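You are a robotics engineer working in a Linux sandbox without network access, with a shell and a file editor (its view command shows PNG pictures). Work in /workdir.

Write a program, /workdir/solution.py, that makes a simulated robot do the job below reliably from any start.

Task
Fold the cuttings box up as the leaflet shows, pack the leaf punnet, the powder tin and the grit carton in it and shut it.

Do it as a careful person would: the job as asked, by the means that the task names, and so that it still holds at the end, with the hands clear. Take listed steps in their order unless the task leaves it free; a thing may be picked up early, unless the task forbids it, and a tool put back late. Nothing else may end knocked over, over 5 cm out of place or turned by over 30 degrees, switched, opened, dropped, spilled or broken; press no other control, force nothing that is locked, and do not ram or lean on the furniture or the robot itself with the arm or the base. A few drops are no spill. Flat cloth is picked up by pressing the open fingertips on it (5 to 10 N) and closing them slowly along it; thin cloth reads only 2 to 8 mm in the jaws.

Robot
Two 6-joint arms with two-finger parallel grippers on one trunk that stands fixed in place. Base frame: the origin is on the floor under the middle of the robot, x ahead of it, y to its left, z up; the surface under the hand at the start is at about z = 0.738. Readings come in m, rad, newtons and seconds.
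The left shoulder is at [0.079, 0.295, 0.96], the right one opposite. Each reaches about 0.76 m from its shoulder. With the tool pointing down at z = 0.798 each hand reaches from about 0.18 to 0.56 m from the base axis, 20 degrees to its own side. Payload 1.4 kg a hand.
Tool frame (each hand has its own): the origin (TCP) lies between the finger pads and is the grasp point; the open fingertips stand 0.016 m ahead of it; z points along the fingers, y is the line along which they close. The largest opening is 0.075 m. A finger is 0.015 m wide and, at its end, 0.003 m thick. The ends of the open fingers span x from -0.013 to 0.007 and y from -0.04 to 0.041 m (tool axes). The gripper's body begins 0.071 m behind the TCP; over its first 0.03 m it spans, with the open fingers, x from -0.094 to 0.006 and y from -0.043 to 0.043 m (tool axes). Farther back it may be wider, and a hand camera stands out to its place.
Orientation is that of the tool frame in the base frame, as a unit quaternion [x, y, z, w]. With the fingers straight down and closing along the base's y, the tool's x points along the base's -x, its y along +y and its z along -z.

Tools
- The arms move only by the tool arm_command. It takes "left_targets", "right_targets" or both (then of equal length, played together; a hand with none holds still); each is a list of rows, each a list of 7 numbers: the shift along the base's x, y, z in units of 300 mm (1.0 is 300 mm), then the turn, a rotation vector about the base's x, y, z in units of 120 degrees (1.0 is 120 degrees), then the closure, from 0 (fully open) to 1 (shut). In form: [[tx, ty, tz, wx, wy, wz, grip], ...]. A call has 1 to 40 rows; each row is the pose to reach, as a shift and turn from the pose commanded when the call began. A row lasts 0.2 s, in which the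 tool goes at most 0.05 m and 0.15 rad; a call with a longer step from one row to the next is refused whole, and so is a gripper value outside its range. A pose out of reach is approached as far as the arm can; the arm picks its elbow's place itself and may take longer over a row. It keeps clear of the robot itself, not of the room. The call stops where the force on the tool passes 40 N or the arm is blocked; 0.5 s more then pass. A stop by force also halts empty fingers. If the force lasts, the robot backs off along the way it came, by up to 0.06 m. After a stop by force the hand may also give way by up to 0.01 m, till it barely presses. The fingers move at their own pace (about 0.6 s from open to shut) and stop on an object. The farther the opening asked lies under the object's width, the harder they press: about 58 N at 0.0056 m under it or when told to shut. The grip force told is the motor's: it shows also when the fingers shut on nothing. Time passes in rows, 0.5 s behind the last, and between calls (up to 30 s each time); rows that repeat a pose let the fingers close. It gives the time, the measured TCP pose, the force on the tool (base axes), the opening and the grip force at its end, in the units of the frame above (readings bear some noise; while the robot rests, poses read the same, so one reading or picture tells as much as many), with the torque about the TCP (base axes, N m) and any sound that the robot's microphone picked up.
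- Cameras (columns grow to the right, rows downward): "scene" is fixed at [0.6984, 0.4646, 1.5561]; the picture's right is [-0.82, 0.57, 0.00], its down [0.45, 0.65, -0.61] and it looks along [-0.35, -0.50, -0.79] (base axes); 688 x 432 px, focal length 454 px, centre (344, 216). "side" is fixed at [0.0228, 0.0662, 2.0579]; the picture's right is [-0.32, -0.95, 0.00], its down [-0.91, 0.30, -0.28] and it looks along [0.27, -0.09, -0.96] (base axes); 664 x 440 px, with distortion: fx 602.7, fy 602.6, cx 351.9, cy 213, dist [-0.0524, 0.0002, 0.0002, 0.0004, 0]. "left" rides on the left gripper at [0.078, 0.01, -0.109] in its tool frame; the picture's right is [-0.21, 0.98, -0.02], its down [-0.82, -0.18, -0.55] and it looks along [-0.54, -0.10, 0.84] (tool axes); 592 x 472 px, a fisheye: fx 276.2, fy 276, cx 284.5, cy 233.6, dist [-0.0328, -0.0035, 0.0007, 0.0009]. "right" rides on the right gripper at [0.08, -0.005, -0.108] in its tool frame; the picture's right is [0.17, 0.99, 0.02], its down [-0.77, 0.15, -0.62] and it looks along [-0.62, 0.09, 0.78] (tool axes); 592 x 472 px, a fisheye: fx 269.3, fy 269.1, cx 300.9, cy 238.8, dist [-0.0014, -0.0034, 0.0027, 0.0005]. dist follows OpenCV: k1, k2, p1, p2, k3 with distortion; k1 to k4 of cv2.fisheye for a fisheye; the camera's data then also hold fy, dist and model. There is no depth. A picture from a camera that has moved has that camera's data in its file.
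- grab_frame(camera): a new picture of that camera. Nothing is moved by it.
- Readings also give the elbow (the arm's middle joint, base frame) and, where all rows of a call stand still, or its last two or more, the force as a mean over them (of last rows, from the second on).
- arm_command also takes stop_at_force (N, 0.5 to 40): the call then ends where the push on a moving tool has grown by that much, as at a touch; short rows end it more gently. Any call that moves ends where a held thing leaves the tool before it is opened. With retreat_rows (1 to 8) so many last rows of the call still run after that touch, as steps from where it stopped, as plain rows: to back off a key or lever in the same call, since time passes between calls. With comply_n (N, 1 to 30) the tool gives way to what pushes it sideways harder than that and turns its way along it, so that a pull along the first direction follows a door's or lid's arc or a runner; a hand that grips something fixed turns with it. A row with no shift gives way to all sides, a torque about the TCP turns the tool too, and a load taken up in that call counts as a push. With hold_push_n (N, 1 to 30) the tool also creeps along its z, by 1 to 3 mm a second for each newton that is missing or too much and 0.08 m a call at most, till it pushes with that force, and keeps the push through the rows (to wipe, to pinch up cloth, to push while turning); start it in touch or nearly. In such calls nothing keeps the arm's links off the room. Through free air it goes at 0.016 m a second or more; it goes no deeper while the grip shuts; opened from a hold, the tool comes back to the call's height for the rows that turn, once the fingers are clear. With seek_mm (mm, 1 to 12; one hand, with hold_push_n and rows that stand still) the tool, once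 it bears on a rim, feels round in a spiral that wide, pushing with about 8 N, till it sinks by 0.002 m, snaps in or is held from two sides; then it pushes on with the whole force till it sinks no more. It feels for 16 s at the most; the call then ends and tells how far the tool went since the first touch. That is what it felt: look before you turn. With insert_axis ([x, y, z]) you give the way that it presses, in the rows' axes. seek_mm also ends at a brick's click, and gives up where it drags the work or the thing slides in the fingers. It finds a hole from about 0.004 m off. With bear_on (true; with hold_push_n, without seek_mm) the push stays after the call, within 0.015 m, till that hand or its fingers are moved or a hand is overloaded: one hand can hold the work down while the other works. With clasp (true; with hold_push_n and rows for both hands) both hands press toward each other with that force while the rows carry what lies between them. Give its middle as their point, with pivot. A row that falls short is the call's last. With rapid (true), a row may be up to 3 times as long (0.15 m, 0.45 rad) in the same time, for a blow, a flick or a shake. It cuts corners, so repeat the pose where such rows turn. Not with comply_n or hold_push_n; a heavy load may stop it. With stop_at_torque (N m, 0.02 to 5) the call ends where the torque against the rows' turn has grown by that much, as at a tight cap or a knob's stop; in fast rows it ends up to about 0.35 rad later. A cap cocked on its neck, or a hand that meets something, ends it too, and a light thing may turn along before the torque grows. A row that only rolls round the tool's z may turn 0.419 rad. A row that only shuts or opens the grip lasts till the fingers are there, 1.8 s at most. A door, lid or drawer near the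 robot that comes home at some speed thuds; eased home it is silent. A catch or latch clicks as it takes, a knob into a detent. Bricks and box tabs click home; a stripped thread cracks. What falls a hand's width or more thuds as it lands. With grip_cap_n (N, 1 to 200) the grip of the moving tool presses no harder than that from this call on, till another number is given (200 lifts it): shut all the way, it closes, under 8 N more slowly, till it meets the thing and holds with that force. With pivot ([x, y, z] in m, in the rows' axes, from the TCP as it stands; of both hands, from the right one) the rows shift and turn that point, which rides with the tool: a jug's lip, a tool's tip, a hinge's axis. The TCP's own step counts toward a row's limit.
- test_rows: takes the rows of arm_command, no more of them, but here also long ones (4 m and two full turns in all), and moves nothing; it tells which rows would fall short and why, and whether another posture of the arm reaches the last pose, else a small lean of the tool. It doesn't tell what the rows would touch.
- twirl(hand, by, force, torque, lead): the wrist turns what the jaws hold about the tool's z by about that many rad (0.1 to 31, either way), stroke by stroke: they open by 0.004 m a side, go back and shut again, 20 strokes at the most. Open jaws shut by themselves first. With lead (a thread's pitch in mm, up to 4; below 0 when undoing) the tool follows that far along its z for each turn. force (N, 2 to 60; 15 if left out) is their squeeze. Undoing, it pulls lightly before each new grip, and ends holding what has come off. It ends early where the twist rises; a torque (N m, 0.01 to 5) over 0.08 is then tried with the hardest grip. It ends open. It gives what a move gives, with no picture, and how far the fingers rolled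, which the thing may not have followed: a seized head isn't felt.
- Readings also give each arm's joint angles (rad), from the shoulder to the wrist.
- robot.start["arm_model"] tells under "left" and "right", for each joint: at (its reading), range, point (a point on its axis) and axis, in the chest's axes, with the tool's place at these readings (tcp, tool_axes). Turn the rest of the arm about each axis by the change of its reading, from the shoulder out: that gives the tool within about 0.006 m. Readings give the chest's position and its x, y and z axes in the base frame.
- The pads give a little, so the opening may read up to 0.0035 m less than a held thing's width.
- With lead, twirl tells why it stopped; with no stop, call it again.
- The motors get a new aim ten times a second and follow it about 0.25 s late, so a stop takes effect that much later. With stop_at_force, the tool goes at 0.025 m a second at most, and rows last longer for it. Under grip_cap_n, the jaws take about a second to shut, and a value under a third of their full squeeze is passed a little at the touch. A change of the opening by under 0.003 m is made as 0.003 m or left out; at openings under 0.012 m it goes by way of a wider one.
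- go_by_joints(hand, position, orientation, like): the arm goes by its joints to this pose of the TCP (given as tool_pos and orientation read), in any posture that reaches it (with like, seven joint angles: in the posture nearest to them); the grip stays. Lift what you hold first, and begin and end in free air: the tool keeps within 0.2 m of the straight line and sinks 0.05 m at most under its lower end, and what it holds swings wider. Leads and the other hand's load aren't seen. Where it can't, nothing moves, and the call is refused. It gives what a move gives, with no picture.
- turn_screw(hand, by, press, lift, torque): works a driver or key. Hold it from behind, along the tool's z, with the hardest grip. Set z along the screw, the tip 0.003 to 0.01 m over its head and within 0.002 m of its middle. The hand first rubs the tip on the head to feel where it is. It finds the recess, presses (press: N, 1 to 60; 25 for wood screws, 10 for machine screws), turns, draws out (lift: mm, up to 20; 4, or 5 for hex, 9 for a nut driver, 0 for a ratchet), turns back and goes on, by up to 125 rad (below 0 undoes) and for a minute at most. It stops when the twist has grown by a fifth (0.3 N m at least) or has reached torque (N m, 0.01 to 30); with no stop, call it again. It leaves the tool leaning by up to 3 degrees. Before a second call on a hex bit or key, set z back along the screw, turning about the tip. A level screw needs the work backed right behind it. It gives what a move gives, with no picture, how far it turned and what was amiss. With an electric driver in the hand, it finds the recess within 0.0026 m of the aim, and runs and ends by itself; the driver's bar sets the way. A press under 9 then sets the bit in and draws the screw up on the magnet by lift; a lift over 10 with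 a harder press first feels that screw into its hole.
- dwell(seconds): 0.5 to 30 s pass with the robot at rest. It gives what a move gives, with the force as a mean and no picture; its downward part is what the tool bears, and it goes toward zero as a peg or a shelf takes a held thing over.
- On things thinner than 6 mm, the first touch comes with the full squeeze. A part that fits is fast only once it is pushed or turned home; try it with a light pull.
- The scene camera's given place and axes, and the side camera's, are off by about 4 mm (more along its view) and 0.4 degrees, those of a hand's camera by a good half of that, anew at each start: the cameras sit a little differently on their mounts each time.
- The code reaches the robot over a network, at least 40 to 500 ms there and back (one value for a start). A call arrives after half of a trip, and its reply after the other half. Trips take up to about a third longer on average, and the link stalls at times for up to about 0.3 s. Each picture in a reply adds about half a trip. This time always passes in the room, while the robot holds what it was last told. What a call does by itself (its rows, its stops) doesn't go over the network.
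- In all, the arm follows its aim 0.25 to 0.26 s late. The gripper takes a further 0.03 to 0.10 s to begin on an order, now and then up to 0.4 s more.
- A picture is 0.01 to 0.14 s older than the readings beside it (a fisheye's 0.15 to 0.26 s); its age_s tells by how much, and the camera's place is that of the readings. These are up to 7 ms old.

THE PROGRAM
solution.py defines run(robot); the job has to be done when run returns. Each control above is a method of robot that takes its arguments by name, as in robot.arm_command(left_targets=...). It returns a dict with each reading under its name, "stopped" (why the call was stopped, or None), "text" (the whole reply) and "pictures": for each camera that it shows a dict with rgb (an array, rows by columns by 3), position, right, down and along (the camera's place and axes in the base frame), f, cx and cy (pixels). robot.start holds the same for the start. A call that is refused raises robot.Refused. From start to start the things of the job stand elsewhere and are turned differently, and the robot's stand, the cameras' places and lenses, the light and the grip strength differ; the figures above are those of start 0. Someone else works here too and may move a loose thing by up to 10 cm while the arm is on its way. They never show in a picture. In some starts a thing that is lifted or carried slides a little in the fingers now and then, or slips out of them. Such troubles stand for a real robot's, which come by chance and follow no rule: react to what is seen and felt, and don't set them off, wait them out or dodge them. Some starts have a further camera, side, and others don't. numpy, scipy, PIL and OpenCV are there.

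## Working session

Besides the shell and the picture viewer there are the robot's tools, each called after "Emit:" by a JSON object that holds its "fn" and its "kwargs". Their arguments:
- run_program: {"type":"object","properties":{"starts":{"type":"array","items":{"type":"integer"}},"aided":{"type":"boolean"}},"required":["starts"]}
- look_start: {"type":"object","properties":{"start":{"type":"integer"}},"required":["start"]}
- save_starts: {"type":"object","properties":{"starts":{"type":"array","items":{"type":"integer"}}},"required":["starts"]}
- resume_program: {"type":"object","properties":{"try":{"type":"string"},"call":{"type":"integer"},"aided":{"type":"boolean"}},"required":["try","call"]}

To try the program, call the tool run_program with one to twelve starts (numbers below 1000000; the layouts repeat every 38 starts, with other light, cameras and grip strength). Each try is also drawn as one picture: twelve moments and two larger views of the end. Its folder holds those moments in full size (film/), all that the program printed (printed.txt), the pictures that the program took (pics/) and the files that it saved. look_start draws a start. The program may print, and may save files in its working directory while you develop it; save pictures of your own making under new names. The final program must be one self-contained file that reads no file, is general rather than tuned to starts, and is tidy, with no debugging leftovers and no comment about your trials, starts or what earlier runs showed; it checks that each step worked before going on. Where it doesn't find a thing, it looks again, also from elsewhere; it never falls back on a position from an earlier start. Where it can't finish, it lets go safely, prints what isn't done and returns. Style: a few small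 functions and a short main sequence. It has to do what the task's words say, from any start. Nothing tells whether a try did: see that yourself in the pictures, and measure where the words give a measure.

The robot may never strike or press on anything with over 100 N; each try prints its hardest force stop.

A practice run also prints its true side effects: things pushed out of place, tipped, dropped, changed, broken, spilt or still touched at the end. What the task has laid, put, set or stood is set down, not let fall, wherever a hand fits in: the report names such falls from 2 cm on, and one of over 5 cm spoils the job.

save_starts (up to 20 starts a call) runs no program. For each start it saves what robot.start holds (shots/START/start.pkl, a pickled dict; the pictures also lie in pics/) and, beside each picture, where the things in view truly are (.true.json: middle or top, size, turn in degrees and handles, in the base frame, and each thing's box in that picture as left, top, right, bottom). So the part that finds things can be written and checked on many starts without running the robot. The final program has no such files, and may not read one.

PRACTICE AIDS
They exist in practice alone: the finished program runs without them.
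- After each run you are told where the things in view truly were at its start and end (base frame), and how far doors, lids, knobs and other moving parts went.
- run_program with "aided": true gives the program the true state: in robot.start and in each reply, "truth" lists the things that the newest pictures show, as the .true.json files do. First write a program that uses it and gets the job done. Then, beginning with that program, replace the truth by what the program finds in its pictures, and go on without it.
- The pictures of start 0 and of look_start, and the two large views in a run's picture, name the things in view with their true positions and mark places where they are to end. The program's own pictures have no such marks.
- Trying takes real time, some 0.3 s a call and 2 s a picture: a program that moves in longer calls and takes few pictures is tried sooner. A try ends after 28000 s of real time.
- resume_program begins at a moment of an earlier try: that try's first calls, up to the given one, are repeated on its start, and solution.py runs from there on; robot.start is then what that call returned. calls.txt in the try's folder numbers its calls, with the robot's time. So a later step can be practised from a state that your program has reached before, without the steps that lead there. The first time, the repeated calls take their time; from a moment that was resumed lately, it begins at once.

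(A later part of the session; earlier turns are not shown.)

View /workdir/runs/095_start606/film.png

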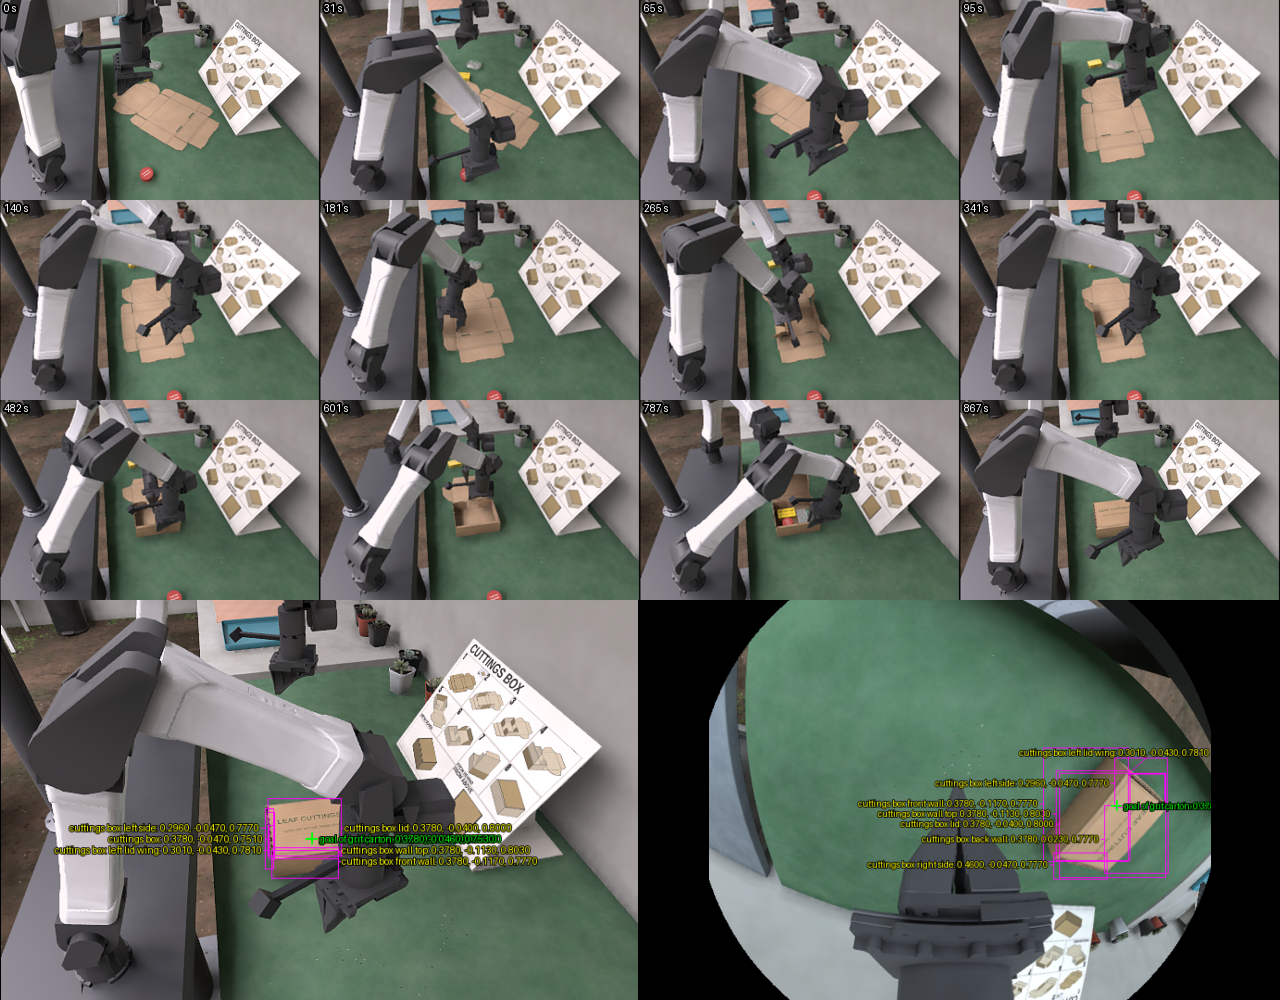

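```bash
cd /workdir; cp w/main.py w/final_v2.py; ls runs/095_start606 runs/095_start606/film; ls runs/095_start606/pics | grep png | tail -30 | tr '\n' ' '; cat runs/095_start*/printed.txt | sort | uniq -c; sed -n 1,12p runs/095_start606/calls.txt | cut -c1-200
```

```text
runs/095_start606:
calls.txt
film
film.png
pics
printed.txt
solution.py

runs/095_start606/film:
00_0s.png
01_31s.png
02_65s.png
03_95s.png
04_140s.png
05_181s.png
06_265s.png
07_341s.png
08_482s.png
09_601s.png
10_787s.png
11_867s.png
104_left.png 106_left.png 108_left.png 111_left.png 113_left.png 117_right.png 118_left.png 156_right.png 157_left.png 177_right.png 178_left.png 198_right.png 199_left.png 241_right.png 242_left.png 285_right.png 286_left.png 293_left.png 306_right.png 308_right.png 313_left.png 326_right.png 328_right.png 333_right.png 346_right.png 348_right.png 351_right.png 352_left.png 391_right.png 392_left.png      12 The box is folded, packed and shut.
1 1.2 s arm_command
2 4.6 s arm_command
3 4.7 s grab_frame
4 4.8 s grab_frame
5 6.7 s arm_command
6 6.8 s grab_frame
7 6.9 s grab_frame
8 9.4 s arm_command
9 9.5 s grab_frame
10 9.6 s grab_frame
11 11.5 s arm_command
12 11.6 s grab_frame
```

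```bash
cd /workdir && python - <<'E'
import glob,os,cv2,numpy as np
rows=[]
for s in range(600,612):
    ps=sorted(glob.glob(f'runs/095_start{s}/pics/*.png'),key=lambda p:int(os.path.basename(p).split('_')[0]))
    print(s,[os.path.basename(p) for p in ps[-7:]])
    ims=[]
    for p in ps[-4:-2]:
        im=cv2.resize(cv2.imread(p),(330,263)); cv2.putText(im,f'{s} '+os.path.basename(p),(4,18),0,.55,(0,255,255),2); ims.append(im)
    rows.append(np.hstack(ims))
cv2.imwrite('/tmp/packed.png',np.vstack([np.hstack(rows[i:i+3]) for i in range(0,12,3)]))
E
```

```text
600 ['346_left.png', '359_left.png', '361_left.png', '364_left.png', '365_right.png', '404_left.png', '405_right.png']
601 ['359_right.png', '374_right.png', '376_right.png', '379_right.png', '380_left.png', '419_right.png', '420_left.png']
602 ['348_left.png', '361_left.png', '363_left.png', '366_left.png', '367_right.png', '407_left.png', '408_right.png']
603 ['347_right.png', '359_right.png', '361_right.png', '364_right.png', '365_left.png', '405_right.png', '406_left.png']
604 ['333_left.png', '345_left.png', '347_left.png', '350_left.png', '351_right.png', '391_left.png', '392_right.png']
605 ['383_left.png', '395_right.png', '398_right.png', '401_right.png', '402_left.png', '441_right.png', '442_left.png']
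606 ['333_right.png', '346_right.png', '348_right.png', '351_right.png', '352_left.png', '391_right.png', '392_left.png']
607 ['323_right.png', '335_left.png', '337_left.png', '341_left.png', '342_right.png', '381_left.png', '382_right.png']
608 ['331_left.png', '344_left.png', '346_left.png', '349_left.png', '350_right.png', '389_left.png', '390_right.png']
609 ['332_left.png', '345_left.png', '347_left.png', '350_left.png', '351_right.png', '390_left.png', '391_right.png']
610 ['332_left.png', '345_right.png', '347_right.png', '350_right.png', '351_left.png', '390_right.png', '391_left.png']
611 ['334_right.png', '347_left.png', '349_left.png', '352_left.png', '353_right.png', '392_left.png', '393_right.png']
```

View /tmp/packed.png

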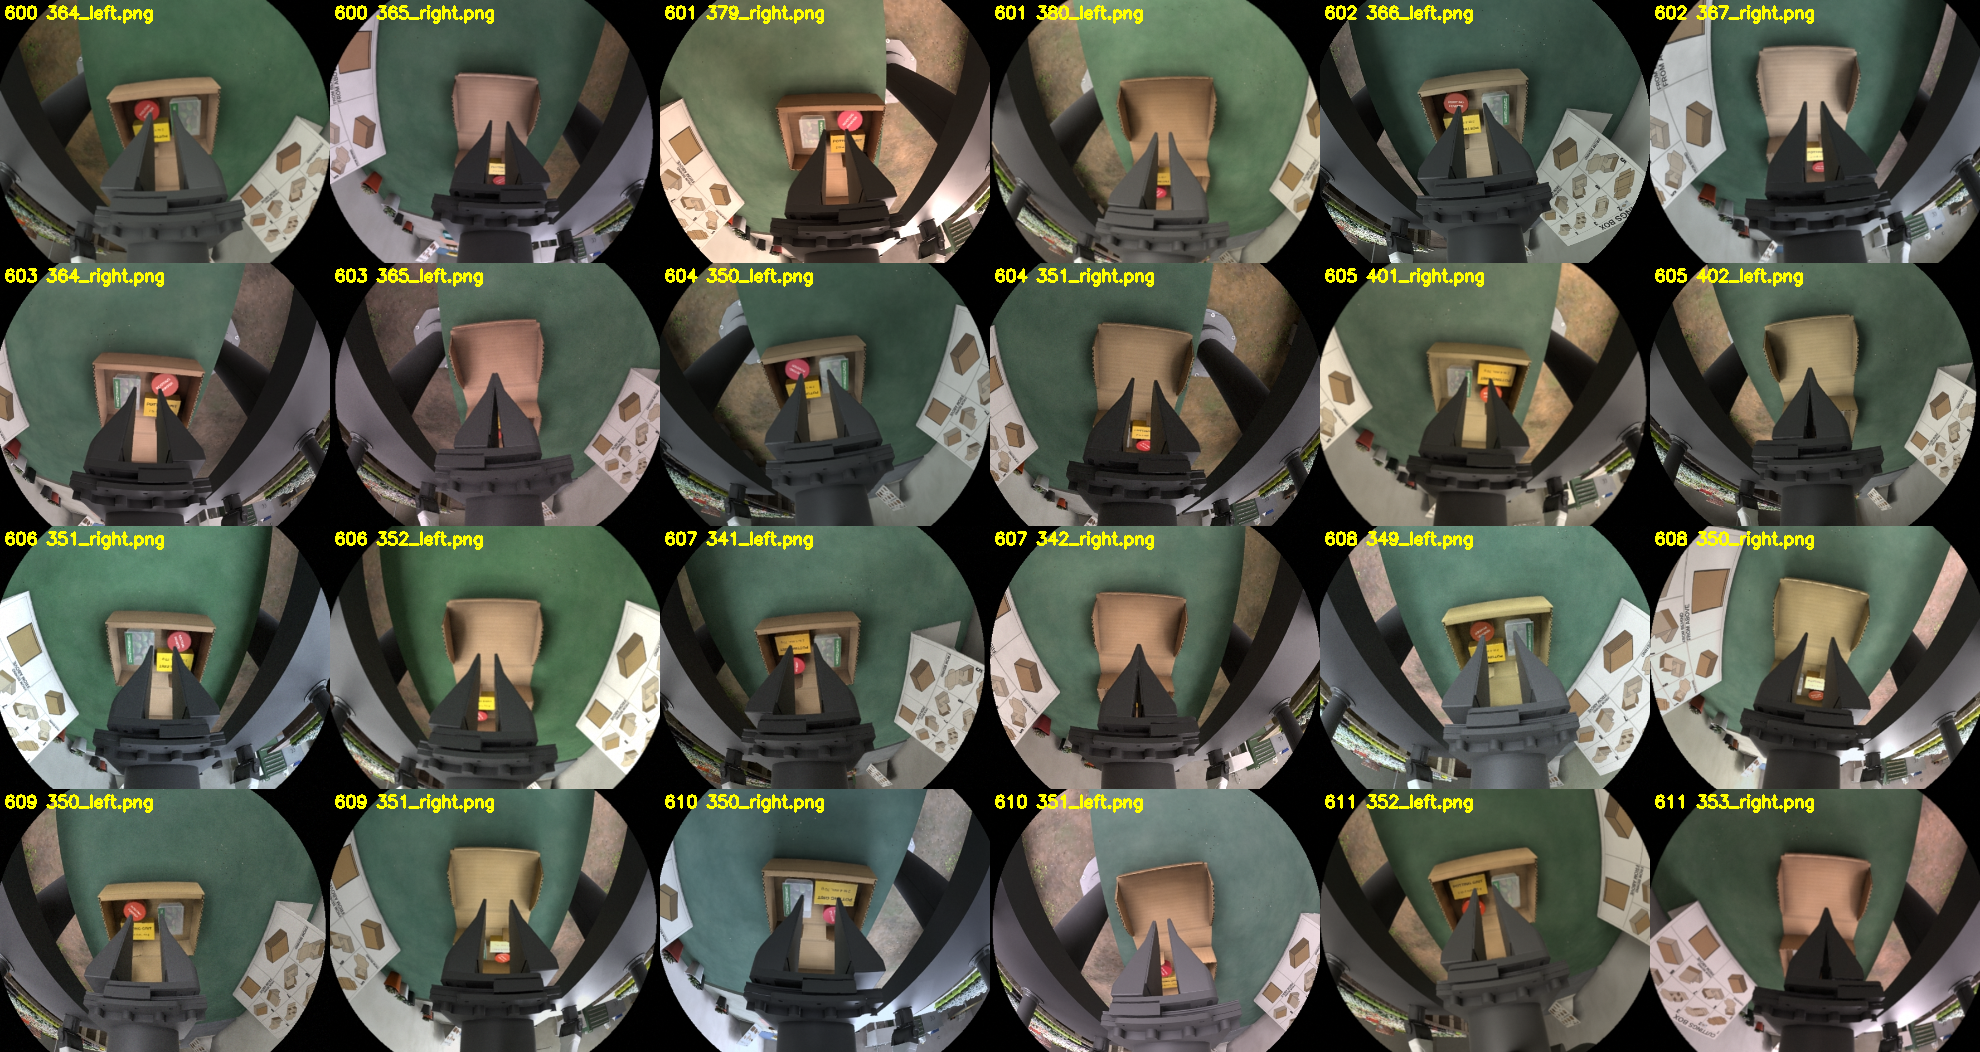

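```bash
cd /workdir && sed -n 1,560p solution.py
```

```text
"""Folds the cuttings box from its blank, packs the three things in it and shuts it.

Lengths are in mm, forces in N, joint angles in rad and all other angles in degrees. The room frame is the
robot's base frame with z = 0 on the table. The box frame has its origin under the middle of the box's floor,
y toward the lid and x toward the robot; it is left-handed where the lid lies to the robot's left.
"""
import re
from collections import namedtuple
from contextlib import suppress

import cv2
import numpy as np
from numpy.linalg import inv, norm
from scipy.optimize import least_squares, lsq_linear
from scipy.spatial.transform import Rotation

X, Y, Z = np.eye(3)
ROOM = np.eye(4)


class Failed(Exception):
    """A step could not be done."""


# ---------------------------------------------------------------- geometry

def unit(v):
    return v / (norm(v, axis=-1, keepdims=True) + 1e-12)


def rotation(vector):
    return cv2.Rodrigues(np.asarray(vector, float))[0]


def turn(axis, degrees):
    return rotation(axis * np.radians(degrees))


def pose(place=(0, 0, 0), axes=np.eye(3)):
    result = np.eye(4)
    result[:3, :3], result[:3, 3] = axes, place
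    return result


def flat_pose(x, y, yaw):
    return pose((x, y, 0), turn(Z, yaw))


def apply(frame, points):
    return np.asarray(points) @ frame[:3, :3].T + frame[:3, 3]


def gap(a, b):
    """The shift and the rotation vector that lead from pose a to pose b."""
    return np.r_[b[:3, 3] - a[:3, 3], Rotation.from_matrix(b[:3, :3] @ a[:3, :3].T).as_rotvec()]


def moved(a, by):
    return pose(a[:3, 3] + by[:3], rotation(by[3:]) @ a[:3, :3])


def aim(roll, tilt=0, heading=90):
    """Tool axes: fingers down, the hand's back toward roll, then the fingers leant by tilt toward heading."""
    return turn(turn(Z, heading) @ -Y, tilt) @ turn(Z, roll) @ np.diag([-1., 1, -1])


def roll_of(tool):
    return np.degrees(np.arctan2(-tool[0, 1], tool[1, 1]))


def nearest(angle, to, period=180):
    return (angle - to + period / 2) % period - period / 2 + to


# ---------------------------------------------------------------- the box

Panel = namedtuple('Panel', 'parent crease axis outline')


def whole(half):
    return half + [(-x, y) for x, y in half[::-1]]


def side_panels(s):
    """The panels on the near (s = 1) or the far (s = -1) side."""
    def outline(*corners):
        return [(s * x, y) for x, y in corners][::s]
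    return {
        ('side', s): Panel('floor', 81.5 * s * X, -s * Y, outline((81.5, -66), (132.6, -66), (132.6, 66), (81.5, 66))),
        ('ear', s, -1): Panel(('side', s), -66 * Y, -X,
                              outline((84.5, -125.6), (120.5, -125.6), (130.5, -107), (130.5, -66), (84.5, -66))),
        ('ear', s, 1): Panel(('side', s), 66 * Y, X,
                             outline((84.5, 66), (130.5, 66), (130.5, 105), (120.5, 124), (84.5, 124))),
        ('wing', s): Panel('lid', 77 * s * X, -s * Y,
                           outline((77, 125), (94, 133), (104, 145), (120, 173), (120, 225), (77, 241)))}


PANELS = {
    'floor': Panel(None, 0 * Y, X, whole([(81.5, -69), (81.5, 69)])),
    'front': Panel('floor', -69 * Y, -X, whole([(83, -120.2), (83, -69)])),
    'top': Panel('front', -120.2 * Y, -X, whole([(79, -127), (79, -120.2)])),
    'inner': Panel('top', -127 * Y, -X,
                   whole([(28, -175.6), (30, -178.7), (60, -178.7), (62, -175.6), (75.5, -175.6), (79, -127)])),
    'back': Panel('floor', 69 * Y, X, whole([(81.5, 69), (81.5, 120)])),
    'lid': Panel('back', 120 * Y, X, whole([(77, 120), (77, 248)])),
    'flap': Panel('lid', 248 * Y, X, whole([(72, 248), (60.5, 291)])),
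    **side_panels(1), **side_panels(-1)}
HALF_CARD = 1.5
PLACE = ('x', 'y', 'yaw')


def flat_box(x, y, yaw):
    """A box is a dict of its place and of the angle of each crease."""
    return {'x': x, 'y': y, 'yaw': yaw, **dict.fromkeys(PANELS, 0)}


def box_frame(box):
    frame = flat_pose(box['x'], box['y'], box['yaw'])
    return frame @ np.diag([1 if frame[0, 0] < 0 else -1, 1, 1, 1])


def panel_frames(box):
    frames = {None: box_frame(box) @ pose(HALF_CARD * Z)}
    for name, (parent, crease, axis, _) in PANELS.items():
        axes = turn(axis, box[name])
        frames[name] = frames[parent] @ pose(crease - axes @ crease, axes)
    return [frames[name] for name in PANELS]


def rim(outline, spacing=4):
    """Points along an outline, each with its outward direction."""
    corners = np.c_[outline, np.zeros(len(outline))]
    return np.array([(a + t * (b - a), np.cross(unit(b - a), Z)) for a, b in zip(corners, np.roll(corners, -1, 0))
                     for t in np.linspace(0, 1, 2 * int(1 + norm(b - a) / spacing), endpoint=False)[1::2]])


RIMS = [rim(panel.outline) for panel in PANELS.values()]
RIM_ENDS = np.cumsum([len(r) for r in RIMS])[:-1]


def box_edges(box):
    """For points on all panels' edges: their place, the way out of the panel, and the panel's normal."""
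    return np.concatenate([(apply(f, r[:, 0]), r[:, 1] @ f[:3, :3].T, np.tile(f[:3, 2], (len(r), 1)))
                           for f, r in zip(panel_frames(box), RIMS)], axis=1)


# ---------------------------------------------------------------- the arms

JOINTS = [0, 1, 3, 4, 5, 6]
TIP = np.array([-0.5, 0, 15.8])
GIVE = 1 / np.array([80, 80, 80, 10, 10, 10])
FRICTION = np.array([2.8, 6, 5, 2.5, 2.5, 2.5]) / 1000
WRIST_LAG = np.array([0, 0, 0, .09, .09, .09])
JOINT_MARGIN = np.array([.03, .03, .35, .03, .03, .03])
LINK_WEIGHTS = np.array([12.8, 8.8, 4.4, 3.4, 5.9])
TABLE_GUESS, MOST_TRIM = 738, .18
# An arm's errors, as they are in the mean and how much they vary: joint zeros, sag per N m, its foot, its camera.
USUAL_ERRORS = np.array([[0, 0, .007, 0, 0, 0], [0, .0012, .0005, .011, .016, 0], [0, 0, 0, 0, -.02, 0], [0] * 6])
ERROR_SIZES = np.array([[.01, .01, .012, .045, .045, .045], [.0001, .0005, .0005, .004, .007, .001],
                        [1.5, 1.5, 12, .008, .008, .004], [2.3, 2.3, 2.5, .004, .004, .004]])


class Arm:
    """The kinematics of one arm, with the errors that part its readings from its true pose."""

    def __init__(self, start, name):
        model, chest = start['arm_model'][name], np.array(start['chest position'])
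        self.name, self.side = name, 1 if name == 'left' else -1
        self.zero, self.range = np.array(model['at'])[JOINTS], np.array(model['range'])[JOINTS].T
        self.points = 1000 * (np.array(model['point'])[JOINTS] + chest)
        self.axes = unit(np.array(model['axis'])[JOINTS])
        self.home = pose(1000 * (model['tcp'] + chest), Rotation.from_matrix(model['tool_axes']).as_matrix().T)
        self.note(start)
        self.middle, self.sliding = self.reach(pose(self.points[0] + 270 * X, aim(0)), self.q, 0), np.zeros(6)
        self.sent, self.in_step = self.read, True
        self.assume(USUAL_ERRORS)
        self.restart()

    def assume(self, errors):
        """Sets the errors, and the trim by which the readings still give the tool's place in the middle posture."""
        self.errors, self.trim = errors, np.zeros(6)
        self.foot = pose(self.points[0], rotation(errors[2, 3:])) @ pose(-self.points[0])
        self.trim[:3] = gap(self.tool(self.middle), self.chain(self.middle)[0])[:3]
        self.foot = pose(errors[2, :3] - TABLE_GUESS * Z) @ self.foot

    def note(self, reply):
        self.read = pose(1000 * np.array(reply[self.name + '_tool_pos']),
                         Rotation.from_quat(reply[self.name + '_orientation']).as_matrix())
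        self.q = self.reach(self.read, np.array(reply[self.name + '_joint angles'])[JOINTS], margin=-.2)
        self.width = 1000 * reply[self.name + '_width']

    def restart(self):
        """Takes the measured state as the commanded one."""
        self.q_goal, self.goal = self.q, self.tip()
        self.push, self.opening, self.last_row = np.zeros(3), self.width, (self.q, 0, self.width)

    def chain(self, q):
        """The tool's pose, and a point and the axis of each joint."""
        frame, points, axes = np.eye(4), [], []
        for point, axis, angle in zip(self.points, self.axes, q - self.zero):
            points.append(apply(frame, point))
            axes.append(frame[:3, :3] @ axis)
            spin = rotation(axis * angle)
            frame = frame @ pose(point - spin @ point, spin)
        return frame @ self.home, np.array(points), np.array(axes)

    def jacobian(self, q, at=0 * Z):
        tool, points, axes = self.chain(q)
        return np.c_[np.cross(axes, apply(tool, at) - points), axes].T

    def load(self, q):
        """The torque of the arm's own weight on each joint, in N m."""
        tool, points, axes = self.chain(q)
        centres = np.r_[(points[1:4] + points[2:5]) / 2, [points[5], apply(tool, (-44, 0, -90))]]
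        levers = np.cross(axes[:, None], centres - points[:, None])[..., 2]
        return -np.triu(levers, -1) @ LINK_WEIGHTS / 1000

    def bend(self, q):
        """How far the joints truly stand from their readings."""
        trim = np.linalg.solve(self.jacobian(q), self.trim)
        return self.errors[0] + self.errors[1] * self.load(q) + trim / max(1, abs(trim).max() / MOST_TRIM)

    def tool(self, q):
        return self.foot @ self.chain(q + self.bend(q))[0]

    def tip(self):
        return self.tool(self.q) @ pose(TIP)

    def reach(self, goal, q, margin, bend=0):
        """Joint angles for a pose; near the joints' limits the tool leans rather than missing its place."""
        low, high = self.range[0] + margin - np.minimum(bend, 0), self.range[1] - margin - np.maximum(bend, 0)
        q, weight = np.clip(q, low, high), np.diag([1, 1, 1, 16, 16, 16])
        for _ in range(30):
            bounds = np.maximum(low - q, -.3) - 1e-9, np.minimum(high - q, .3) + 1e-9
            miss = gap(self.chain(q + bend)[0], goal)
            change = lsq_linear(weight @ self.jacobian(q + bend), weight @ miss, bounds, 'bvls').x
            q = q + change
            if abs(change).max() < 1e-4:
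                break
        return q

    def solve(self, tip, q):
        return self.reach(inv(self.foot) @ tip @ pose(-TIP), q, JOINT_MARGIN, self.bend(q))

    def row(self, goal, push, at):
        """The joint aims that bring the soft arm to goal and press there, their change, and the opening."""
        q = self.solve(goal, self.q_goal)
        change = q - self.q_goal
        self.goal, self.q_goal, self.push = goal, q, push
        self.sliding = np.clip(self.sliding + change / .002, -1, 1)
        torque = push @ self.foot[:3, :3] @ self.jacobian(q + self.bend(q), TIP + at)[:3] / 1000
        aims = q + torque * (GIVE + self.errors[1]) + FRICTION * self.sliding
        self.last_row = aims, 0, self.opening
        return aims, change, self.opening

    def eased(self, rows):
        """The rows, after some more that lead gently from the present posture to the first of them."""
        return [(q, 0, rows[0][2]) for q in np.linspace(self.q, rows[0][0], 6)] + rows

    def targets(self, rows):
        """Turns rows into those of arm_command, leading the wrist by its lag."""
        first, result = self.sent, []
        for i, (q, change, opening) in enumerate(rows):
            if i + 1 < len(rows):
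                q = q + WRIST_LAG * (change + rows[i + 1][1]) / .4
            self.sent = self.chain(self.reach(self.chain(q)[0], q, .012))[0]
            result.append([*gap(first, self.sent) / np.repeat([300, np.radians(120)], 3),
                           np.clip(1 - opening / 75, 0, 1)])
        return np.array(result)


# ---------------------------------------------------------------- seeing

UNSEEN, TABLE, CARD, PUNNET, CARTON, TIN = range(6)
Sight = namedtuple('Sight', 'view camera weight')


def sample(image, pixels, method=cv2.INTER_NEAREST):
    return cv2.remap(image, pixels.astype(np.float32), None, method)


def block(xs, ys, zs):
    return np.stack(np.meshgrid(xs, ys, zs), -1).reshape(-1, 3)


def gripper_parts(width):
    """Corners of the gripper's convex parts in the tool frame."""
    half = width / 2
    finger = np.r_[block((-8, 7), (half, half + 4), [17]), block((-45, 7), (half, half + 22), [-38]),
                   block((-80, 7), (half, half + 27), [-65])]
    return [finger, finger * (1, -1, 1), block((-94, 8), np.linspace(-1, 1, 5) * max(50, half + 30), (-64, -95)),
            block((-80, 0), (-40, 40), (-80, -140))]


def sort_pixels(rgb, clipped):
    """The kind of each pixel of a white-balanced picture. What is of no other kind may be the punnet."""
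    red, yellow = np.moveaxis(-np.diff(np.log(rgb)), -1, 0)
    dark = rgb.max(-1) < 24
    greens = red[~dark & (red < -.09) & (red > -.4)]
    usual = np.median(greens) if len(greens) else -.2
    green = (red < .62 * usual) & (red > usual - .13)
    even = rgb[..., 1] * cv2.blur(1. * green, (61, 61)) < 1.15 * cv2.blur(green * rgb[..., 1], (61, 61))
    rules = {UNSEEN: dark, TABLE: green & even,
             TIN: (red > yellow) & ((red > .58) | (red > .4) & (rgb[..., 0] - rgb[..., 1] > 55)),
             CARTON: (yellow > .55) & (rgb[..., 0] > 90) | (yellow > .38) & (rgb[..., 1] - rgb[..., 2] > 58),
             CARD: (red > .02) & (red + yellow > .17) | clipped & (yellow > .09)}
    return np.uint8(np.select(list(rules.values()), list(rules), PUNNET))


def table_top(kinds):
    """The convex region that the table spans."""
    table = cv2.morphologyEx(np.uint8(kinds == TABLE), cv2.MORPH_OPEN, np.ones((15, 15)))
    return cv2.fillConvexPoly(table, cv2.convexHull(cv2.findNonZero(table)), 1) if table.any() else table


class View:
    """A picture of a hand's camera, with its pixels sorted by their colour against the gripper's grey."""

    def __init__(self, picture, arm):
        self.lens, self.arm, self.q = picture, arm, arm.q
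        axes = Rotation.from_matrix(np.c_[picture['right'], picture['down'], picture['along']]).as_matrix()
        self.mount = inv(arm.read) @ pose(1000 * np.array(picture['position']), axes)
        self.camera = self.expected()
        rgb = cv2.GaussianBlur(picture['rgb'].astype(np.float32), (0, 0), .8)
        grey = sample(rgb, self.project(block([0], range(-22, 23, 2), range(-90, -70, 2)), self.mount)[None])[0] + 8
        clipped = rgb[..., 0] > 240
        rgb = (rgb + 8) / np.median(grey / grey[:, 1:2], axis=0)
        self.redness = rgb[..., 0] - rgb[..., 1]
        self.kinds = sort_pixels(rgb, clipped)
        for part in gripper_parts(arm.width):
            cv2.fillConvexPoly(self.kinds, cv2.convexHull(self.project(part, self.mount).astype(np.int32)), UNSEEN)
        self.evidence = table_top(self.kinds) * (np.float32(self.kinds == CARD) - (self.kinds == TABLE))

    def expected(self):
        """The camera's pose by the arm's model."""
        return self.arm.tool(self.q) @ self.mount @ moved(ROOM, self.arm.errors[3])

    def project(self, points, camera=None):
        lens = self.lens
        local = apply(inv(self.camera if camera is None else camera), points)
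        off = norm(local[..., :2], axis=-1) + 1e-9
        angle = np.minimum(np.arctan2(off, local[..., 2]), 1.4)
        scale = angle * np.polyval([*lens['dist'][::-1], 1], angle ** 2) / off
        return local[..., :2] * scale[..., None] * (lens['f'], lens['fy']) + (lens['cx'], lens['cy'])

    def silhouette(self, points):
        mask = np.zeros_like(self.kinds)
        for outline in np.split(np.int32(16 * self.project(points)), RIM_ENDS):
            cv2.fillPoly(mask, [outline], 1, shift=4)
        return mask

    def trace(self, box, reach):
        """Seeks the box's outline within reach pixels; returns how far given edges lie from what was found."""
        points, outward, normal = box_edges(box)
        pixels = self.project(points)
        across = unit(self.project(points + np.cross(normal, outward)) - pixels)[:, ::-1] * (1, -1)
        across *= np.sign(np.sum((self.project(points + outward) - pixels) * across, 1, keepdims=True))
        face = HALF_CARD * np.sign(np.sum((self.project(points + normal) - pixels) * across, 1, keepdims=True))
        hidden = sample(self.silhouette(points), pixels[:, None] + np.c_[[2, 6]] * across[:, None]).any(1)
        lines = self.project(points + face * normal)[:, None]
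        lines = lines + np.arange(-reach - 5, reach + 5.1, .25)[:, None] * across[:, None]
        kinds, level = sample(self.kinds, lines), sample(self.redness, lines, cv2.INTER_CUBIC)
        step = (level[:, 16:-24] - level[:, 24:-16]) * (kinds[:, 8:-32] == CARD) * (kinds[:, 40:] == TABLE)
        keep = np.flatnonzero(~hidden & (step.max(1) > .2 * np.ptp(level, axis=1)))
        found = lines[keep, step[keep].argmax(1) + 20]

        def misfit(edges, camera=None):
            return np.sum((self.project((edges[0] + face * edges[2])[keep], camera) - found) * across[keep], 1)
        return misfit


def match(box, views):
    """How well the box covers the card and spares the table in these views."""
    points = box_edges(box)[0]
    return sum(view.evidence[view.silhouette(points) > 0].sum() for view in views)


def search(box, views, names, steps):
    """Changes the named values of the box by ever smaller steps for as long as it matches better."""
    best = match(box, views)
    for step in steps:
        before = None
        while best != before:
            before = best
            for name, change in ((n, s * step / (3 if n == 'yaw' else 1)) for n in names for s in (1, -1)):
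                trial = {**box, name: box[name] + change}
                if (score := match(trial, views)) > best:
                    best, box = score, trial
    return box


def find_blank(views):
    guesses = [search(flat_box(420, 0, yaw), views, PLACE, (60, 24)) for yaw in range(0, 360, 45)]
    guesses = sorted(guesses, key=lambda box: match(box, views))[-4:]
    best = max((search(box, views, PLACE, (12, 6)) for box in guesses), key=lambda box: match(box, views))
    reverse = flat_box(*apply(box_frame(best), (0, 112, 0))[:2], best['yaw'] + 180)
    return max(best, search(reverse, views, PLACE, (24, 12, 6)), key=lambda box: match(box, views))


def fit_box(box, views, spread):
    """Fits the values named in spread to the box's outline; spread tells how far each may be off."""
    names, sizes = list(spread), np.array(list(spread.values()))
    first, x = np.array([box[name] for name in names], float), np.zeros(len(names))

    def state(x):
        return {**box, **dict(zip(names, first + sizes * x))}

    def misfit(x):
        edges = box_edges(state(x))
        return np.concatenate([x] + [trace(edges) / 2 for trace in traces])

    for reach in (12, 8, 5, 3):
        traces = [view.trace(state(x), reach) for view in views]
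        x = least_squares(misfit, x, loss='soft_l1', f_scale=reach / 8, ftol=1e-3).x
    return state(x), np.sum(abs(misfit(x)[len(x):]) < 1)


def make_out(guess, views, creases):
    """The box's place and the angles of these creases; None if too little of its outline is seen."""
    box = search(guess, views, PLACE, (24, 12, 4))
    for name in creases * 2:
        angles = box[name], *range(-42 if 'ear' in name else -6, guess[name] + 14, 6)
        box = max(({**box, name: angle} for angle in angles),
                  key=lambda trial: match(trial, views) - 2 * abs(trial[name] - guess[name]))
    spread = {name: 5 if name in creases else 2 if box[name] else .3 for name in [*PANELS][1:]}
    box, fitted = fit_box(search(box, views, PLACE, (4, 2)), views, {**spread, 'x': 5, 'y': 5, 'yaw': 2})
    return {name: box[name] for name in (*PLACE, *creases)} if fitted > 120 else None


def sight(view, blank):
    """Where a view's camera stood against the flat blank, and how surely; None if it shows too little of it."""
    blank = search(blank, [view], PLACE, (12, 6, 3))
    edges = box_edges(blank)
    for reach in (20, 12, 8, 4, 3):
        trace = view.trace(blank, reach)
        fit = least_squares(lambda x: np.r_[x / np.repeat([10, .04], 3), trace(edges, view.camera @ moved(ROOM, x))],
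                            np.zeros(6), x_scale=np.repeat([1, .004], 3), loss='cauchy', f_scale=reach / 4, ftol=1e-4)
        view.camera = view.camera @ moved(ROOM, fit.x)
    if np.sum(abs(fit.fun) < 1) < max(80, .75 * len(fit.fun)):
        return None
    spread = 2 * inv(fit.jac.T @ fit.jac) + np.diag(np.repeat([.4, .002], 3) ** 2)
    return Sight(view, inv(flat_pose(*map(blank.get, PLACE))) @ view.camera, inv(np.linalg.cholesky(spread)))


def calibrate(arms, series):
    """Sets the arms' errors from series of (the blank, sights of it there); returns the blank at its last place."""
    def misfit(x):
        for arm, errors in zip(arms, x[:48].reshape(2, 4, 6)):
            arm.assume(USUAL_ERRORS + errors * ERROR_SIZES)
        return np.concatenate([x[:48]] + [s.weight @ gap(ROOM, inv(flat_pose(*place) @ s.camera) @ s.view.expected())
                                          for place, (_, sights) in zip(x[48:].reshape(-1, 3), series) for s in sights])

    x = np.r_[np.zeros(48), [blank[name] for blank, _ in series for name in PLACE]]
    for scale in (30, 1.5):
        x = least_squares(misfit, x, loss='soft_l1', f_scale=scale, ftol=1e-3).x
    misfit(x)
    return flat_box(*x[-3:])


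# ---------------------------------------------------------------- the table and the things on it

Thing = namedtuple('Thing', 'place heading length width')
NAMES = {PUNNET: 'leaf punnet', CARTON: 'grit carton', TIN: 'powder tin'}
USUAL_SIZES = {PUNNET: (70, 50), CARTON: (65, 42), TIN: (45, 45)}
THING_HEIGHT = 21
CELL = 2
GRID = np.stack(np.meshgrid(range(100, 800, CELL), range(-720, 720, CELL), [0], indexing='ij'), -1)[:, :, 0]


def cells(points):
    return np.int32((np.asarray(points) - GRID[0, 0])[..., :2] / CELL + .5)


def disc(diameter):
    return cv2.getStructuringElement(cv2.MORPH_ELLIPSE, (diameter // CELL | 1,) * 2)


def clearance(free):
    return CELL * cv2.distanceTransform(np.uint8(free), cv2.DIST_L2, 5)


def top_view(views, height):
    """What the views show at each cell of GRID at this height; near views count most."""
    points, votes = GRID + height * Z, np.zeros(GRID.shape[:2] + (TIN + 1,))
    for view in views:
        weights = norm(points - view.camera[:3, 3], axis=-1, keepdims=True) ** -6
        votes += weights * (sample(view.kinds, view.project(points))[..., None] == range(TIN + 1))
    votes[..., UNSEEN] = 0
    return votes.argmax(-1)


def find_things(job, views):
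    """The best blob for each kind of thing: of its colour and size, and with table or card all round it."""
    tops, feet = top_view(views, THING_HEIGHT), top_view(views, 3)
    found, region = {}, table_top(feet) | (norm(GRID - job.frame[:3, 3], axis=-1) < 100)
    for kind, usual in USUAL_SIZES.items():
        top, foot = (cv2.morphologyEx(np.uint8(level == kind), cv2.MORPH_CLOSE, disc(14)) for level in (tops, feet))
        count, blobs = cv2.connectedComponents(cv2.morphologyEx(top & foot & region, cv2.MORPH_OPEN, disc(18)))
        least = .75
        for blob in (np.uint8(blobs == i) for i in range(1, count)):
            middle, size, heading = cv2.minAreaRect(np.float32(GRID[blob > 0][:, :2]))
            length, width = np.sort(size)[::-1] + CELL
            around = tops[cv2.dilate(blob, disc(30)) > cv2.dilate(blob, disc(20))]
            doubt = abs(np.log(np.divide((length, width), usual))).sum() + 1 - np.isin(around, (TABLE, CARD)).mean()
            if doubt < least:
                least, found[kind] = doubt, Thing(np.r_[middle, 0], heading + 90 * (size[0] < size[1]), length, width)
    return found


# ---------------------------------------------------------------- moving and looking

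# A pose on a hand's way: the tool's point `at` (from the shut fingertips) is at `place` and presses with `push`.
Way = namedtuple('Way', 'place axes opening push at seconds', defaults=(None, 0 * Z, 0 * Z, 0))
ROW_TIME, MOST_ROWS = .2, 40


class Stopped(Failed):
    """A move was cut short."""


def stay(way, seconds):
    return way._replace(seconds=seconds)


def expect_height(arm, lowest, highest):
    """Stops where the fingers have sunk or are held up too far, since the card is then not as it should be."""
    if not lowest < arm.tip()[2, 3] - arm.goal[2, 3] < highest:
        raise Stopped('the card did not give as it should')


class Job:
    """The robot and what it knows of the box and the things. `fore` is the arm at the box's front."""

    def __init__(self, robot):
        self.robot, self.arms = robot, [Arm(robot.start, name) for name in ('left', 'right')]
        self.box, self.things, self.series, self.clicks = flat_box(380, 45, 180), {}, [], 0

    @property
    def frame(self):
        return box_frame(self.box)

    @property
    def fore(self):
        return self.arms[int(self.frame[1, 1] > 0)]

    @property
    def rear(self):
        return self.arms[int(self.frame[1, 1] <= 0)]

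    def lag(self, arm):
        """How far the fingertips stand from their goal, in the box frame."""
        return gap(arm.goal, arm.tip())[:3] @ self.frame[:3, :3]

    def go(self, arm, *ways, **options):
        self.move({arm: ways}, **options)

    def both(self, *pairs, **options):
        self.move(dict(zip((self.fore, self.rear), zip(*pairs))), **options)

    def move(self, paths, frame=None, speed=120, spin=35, **options):
```

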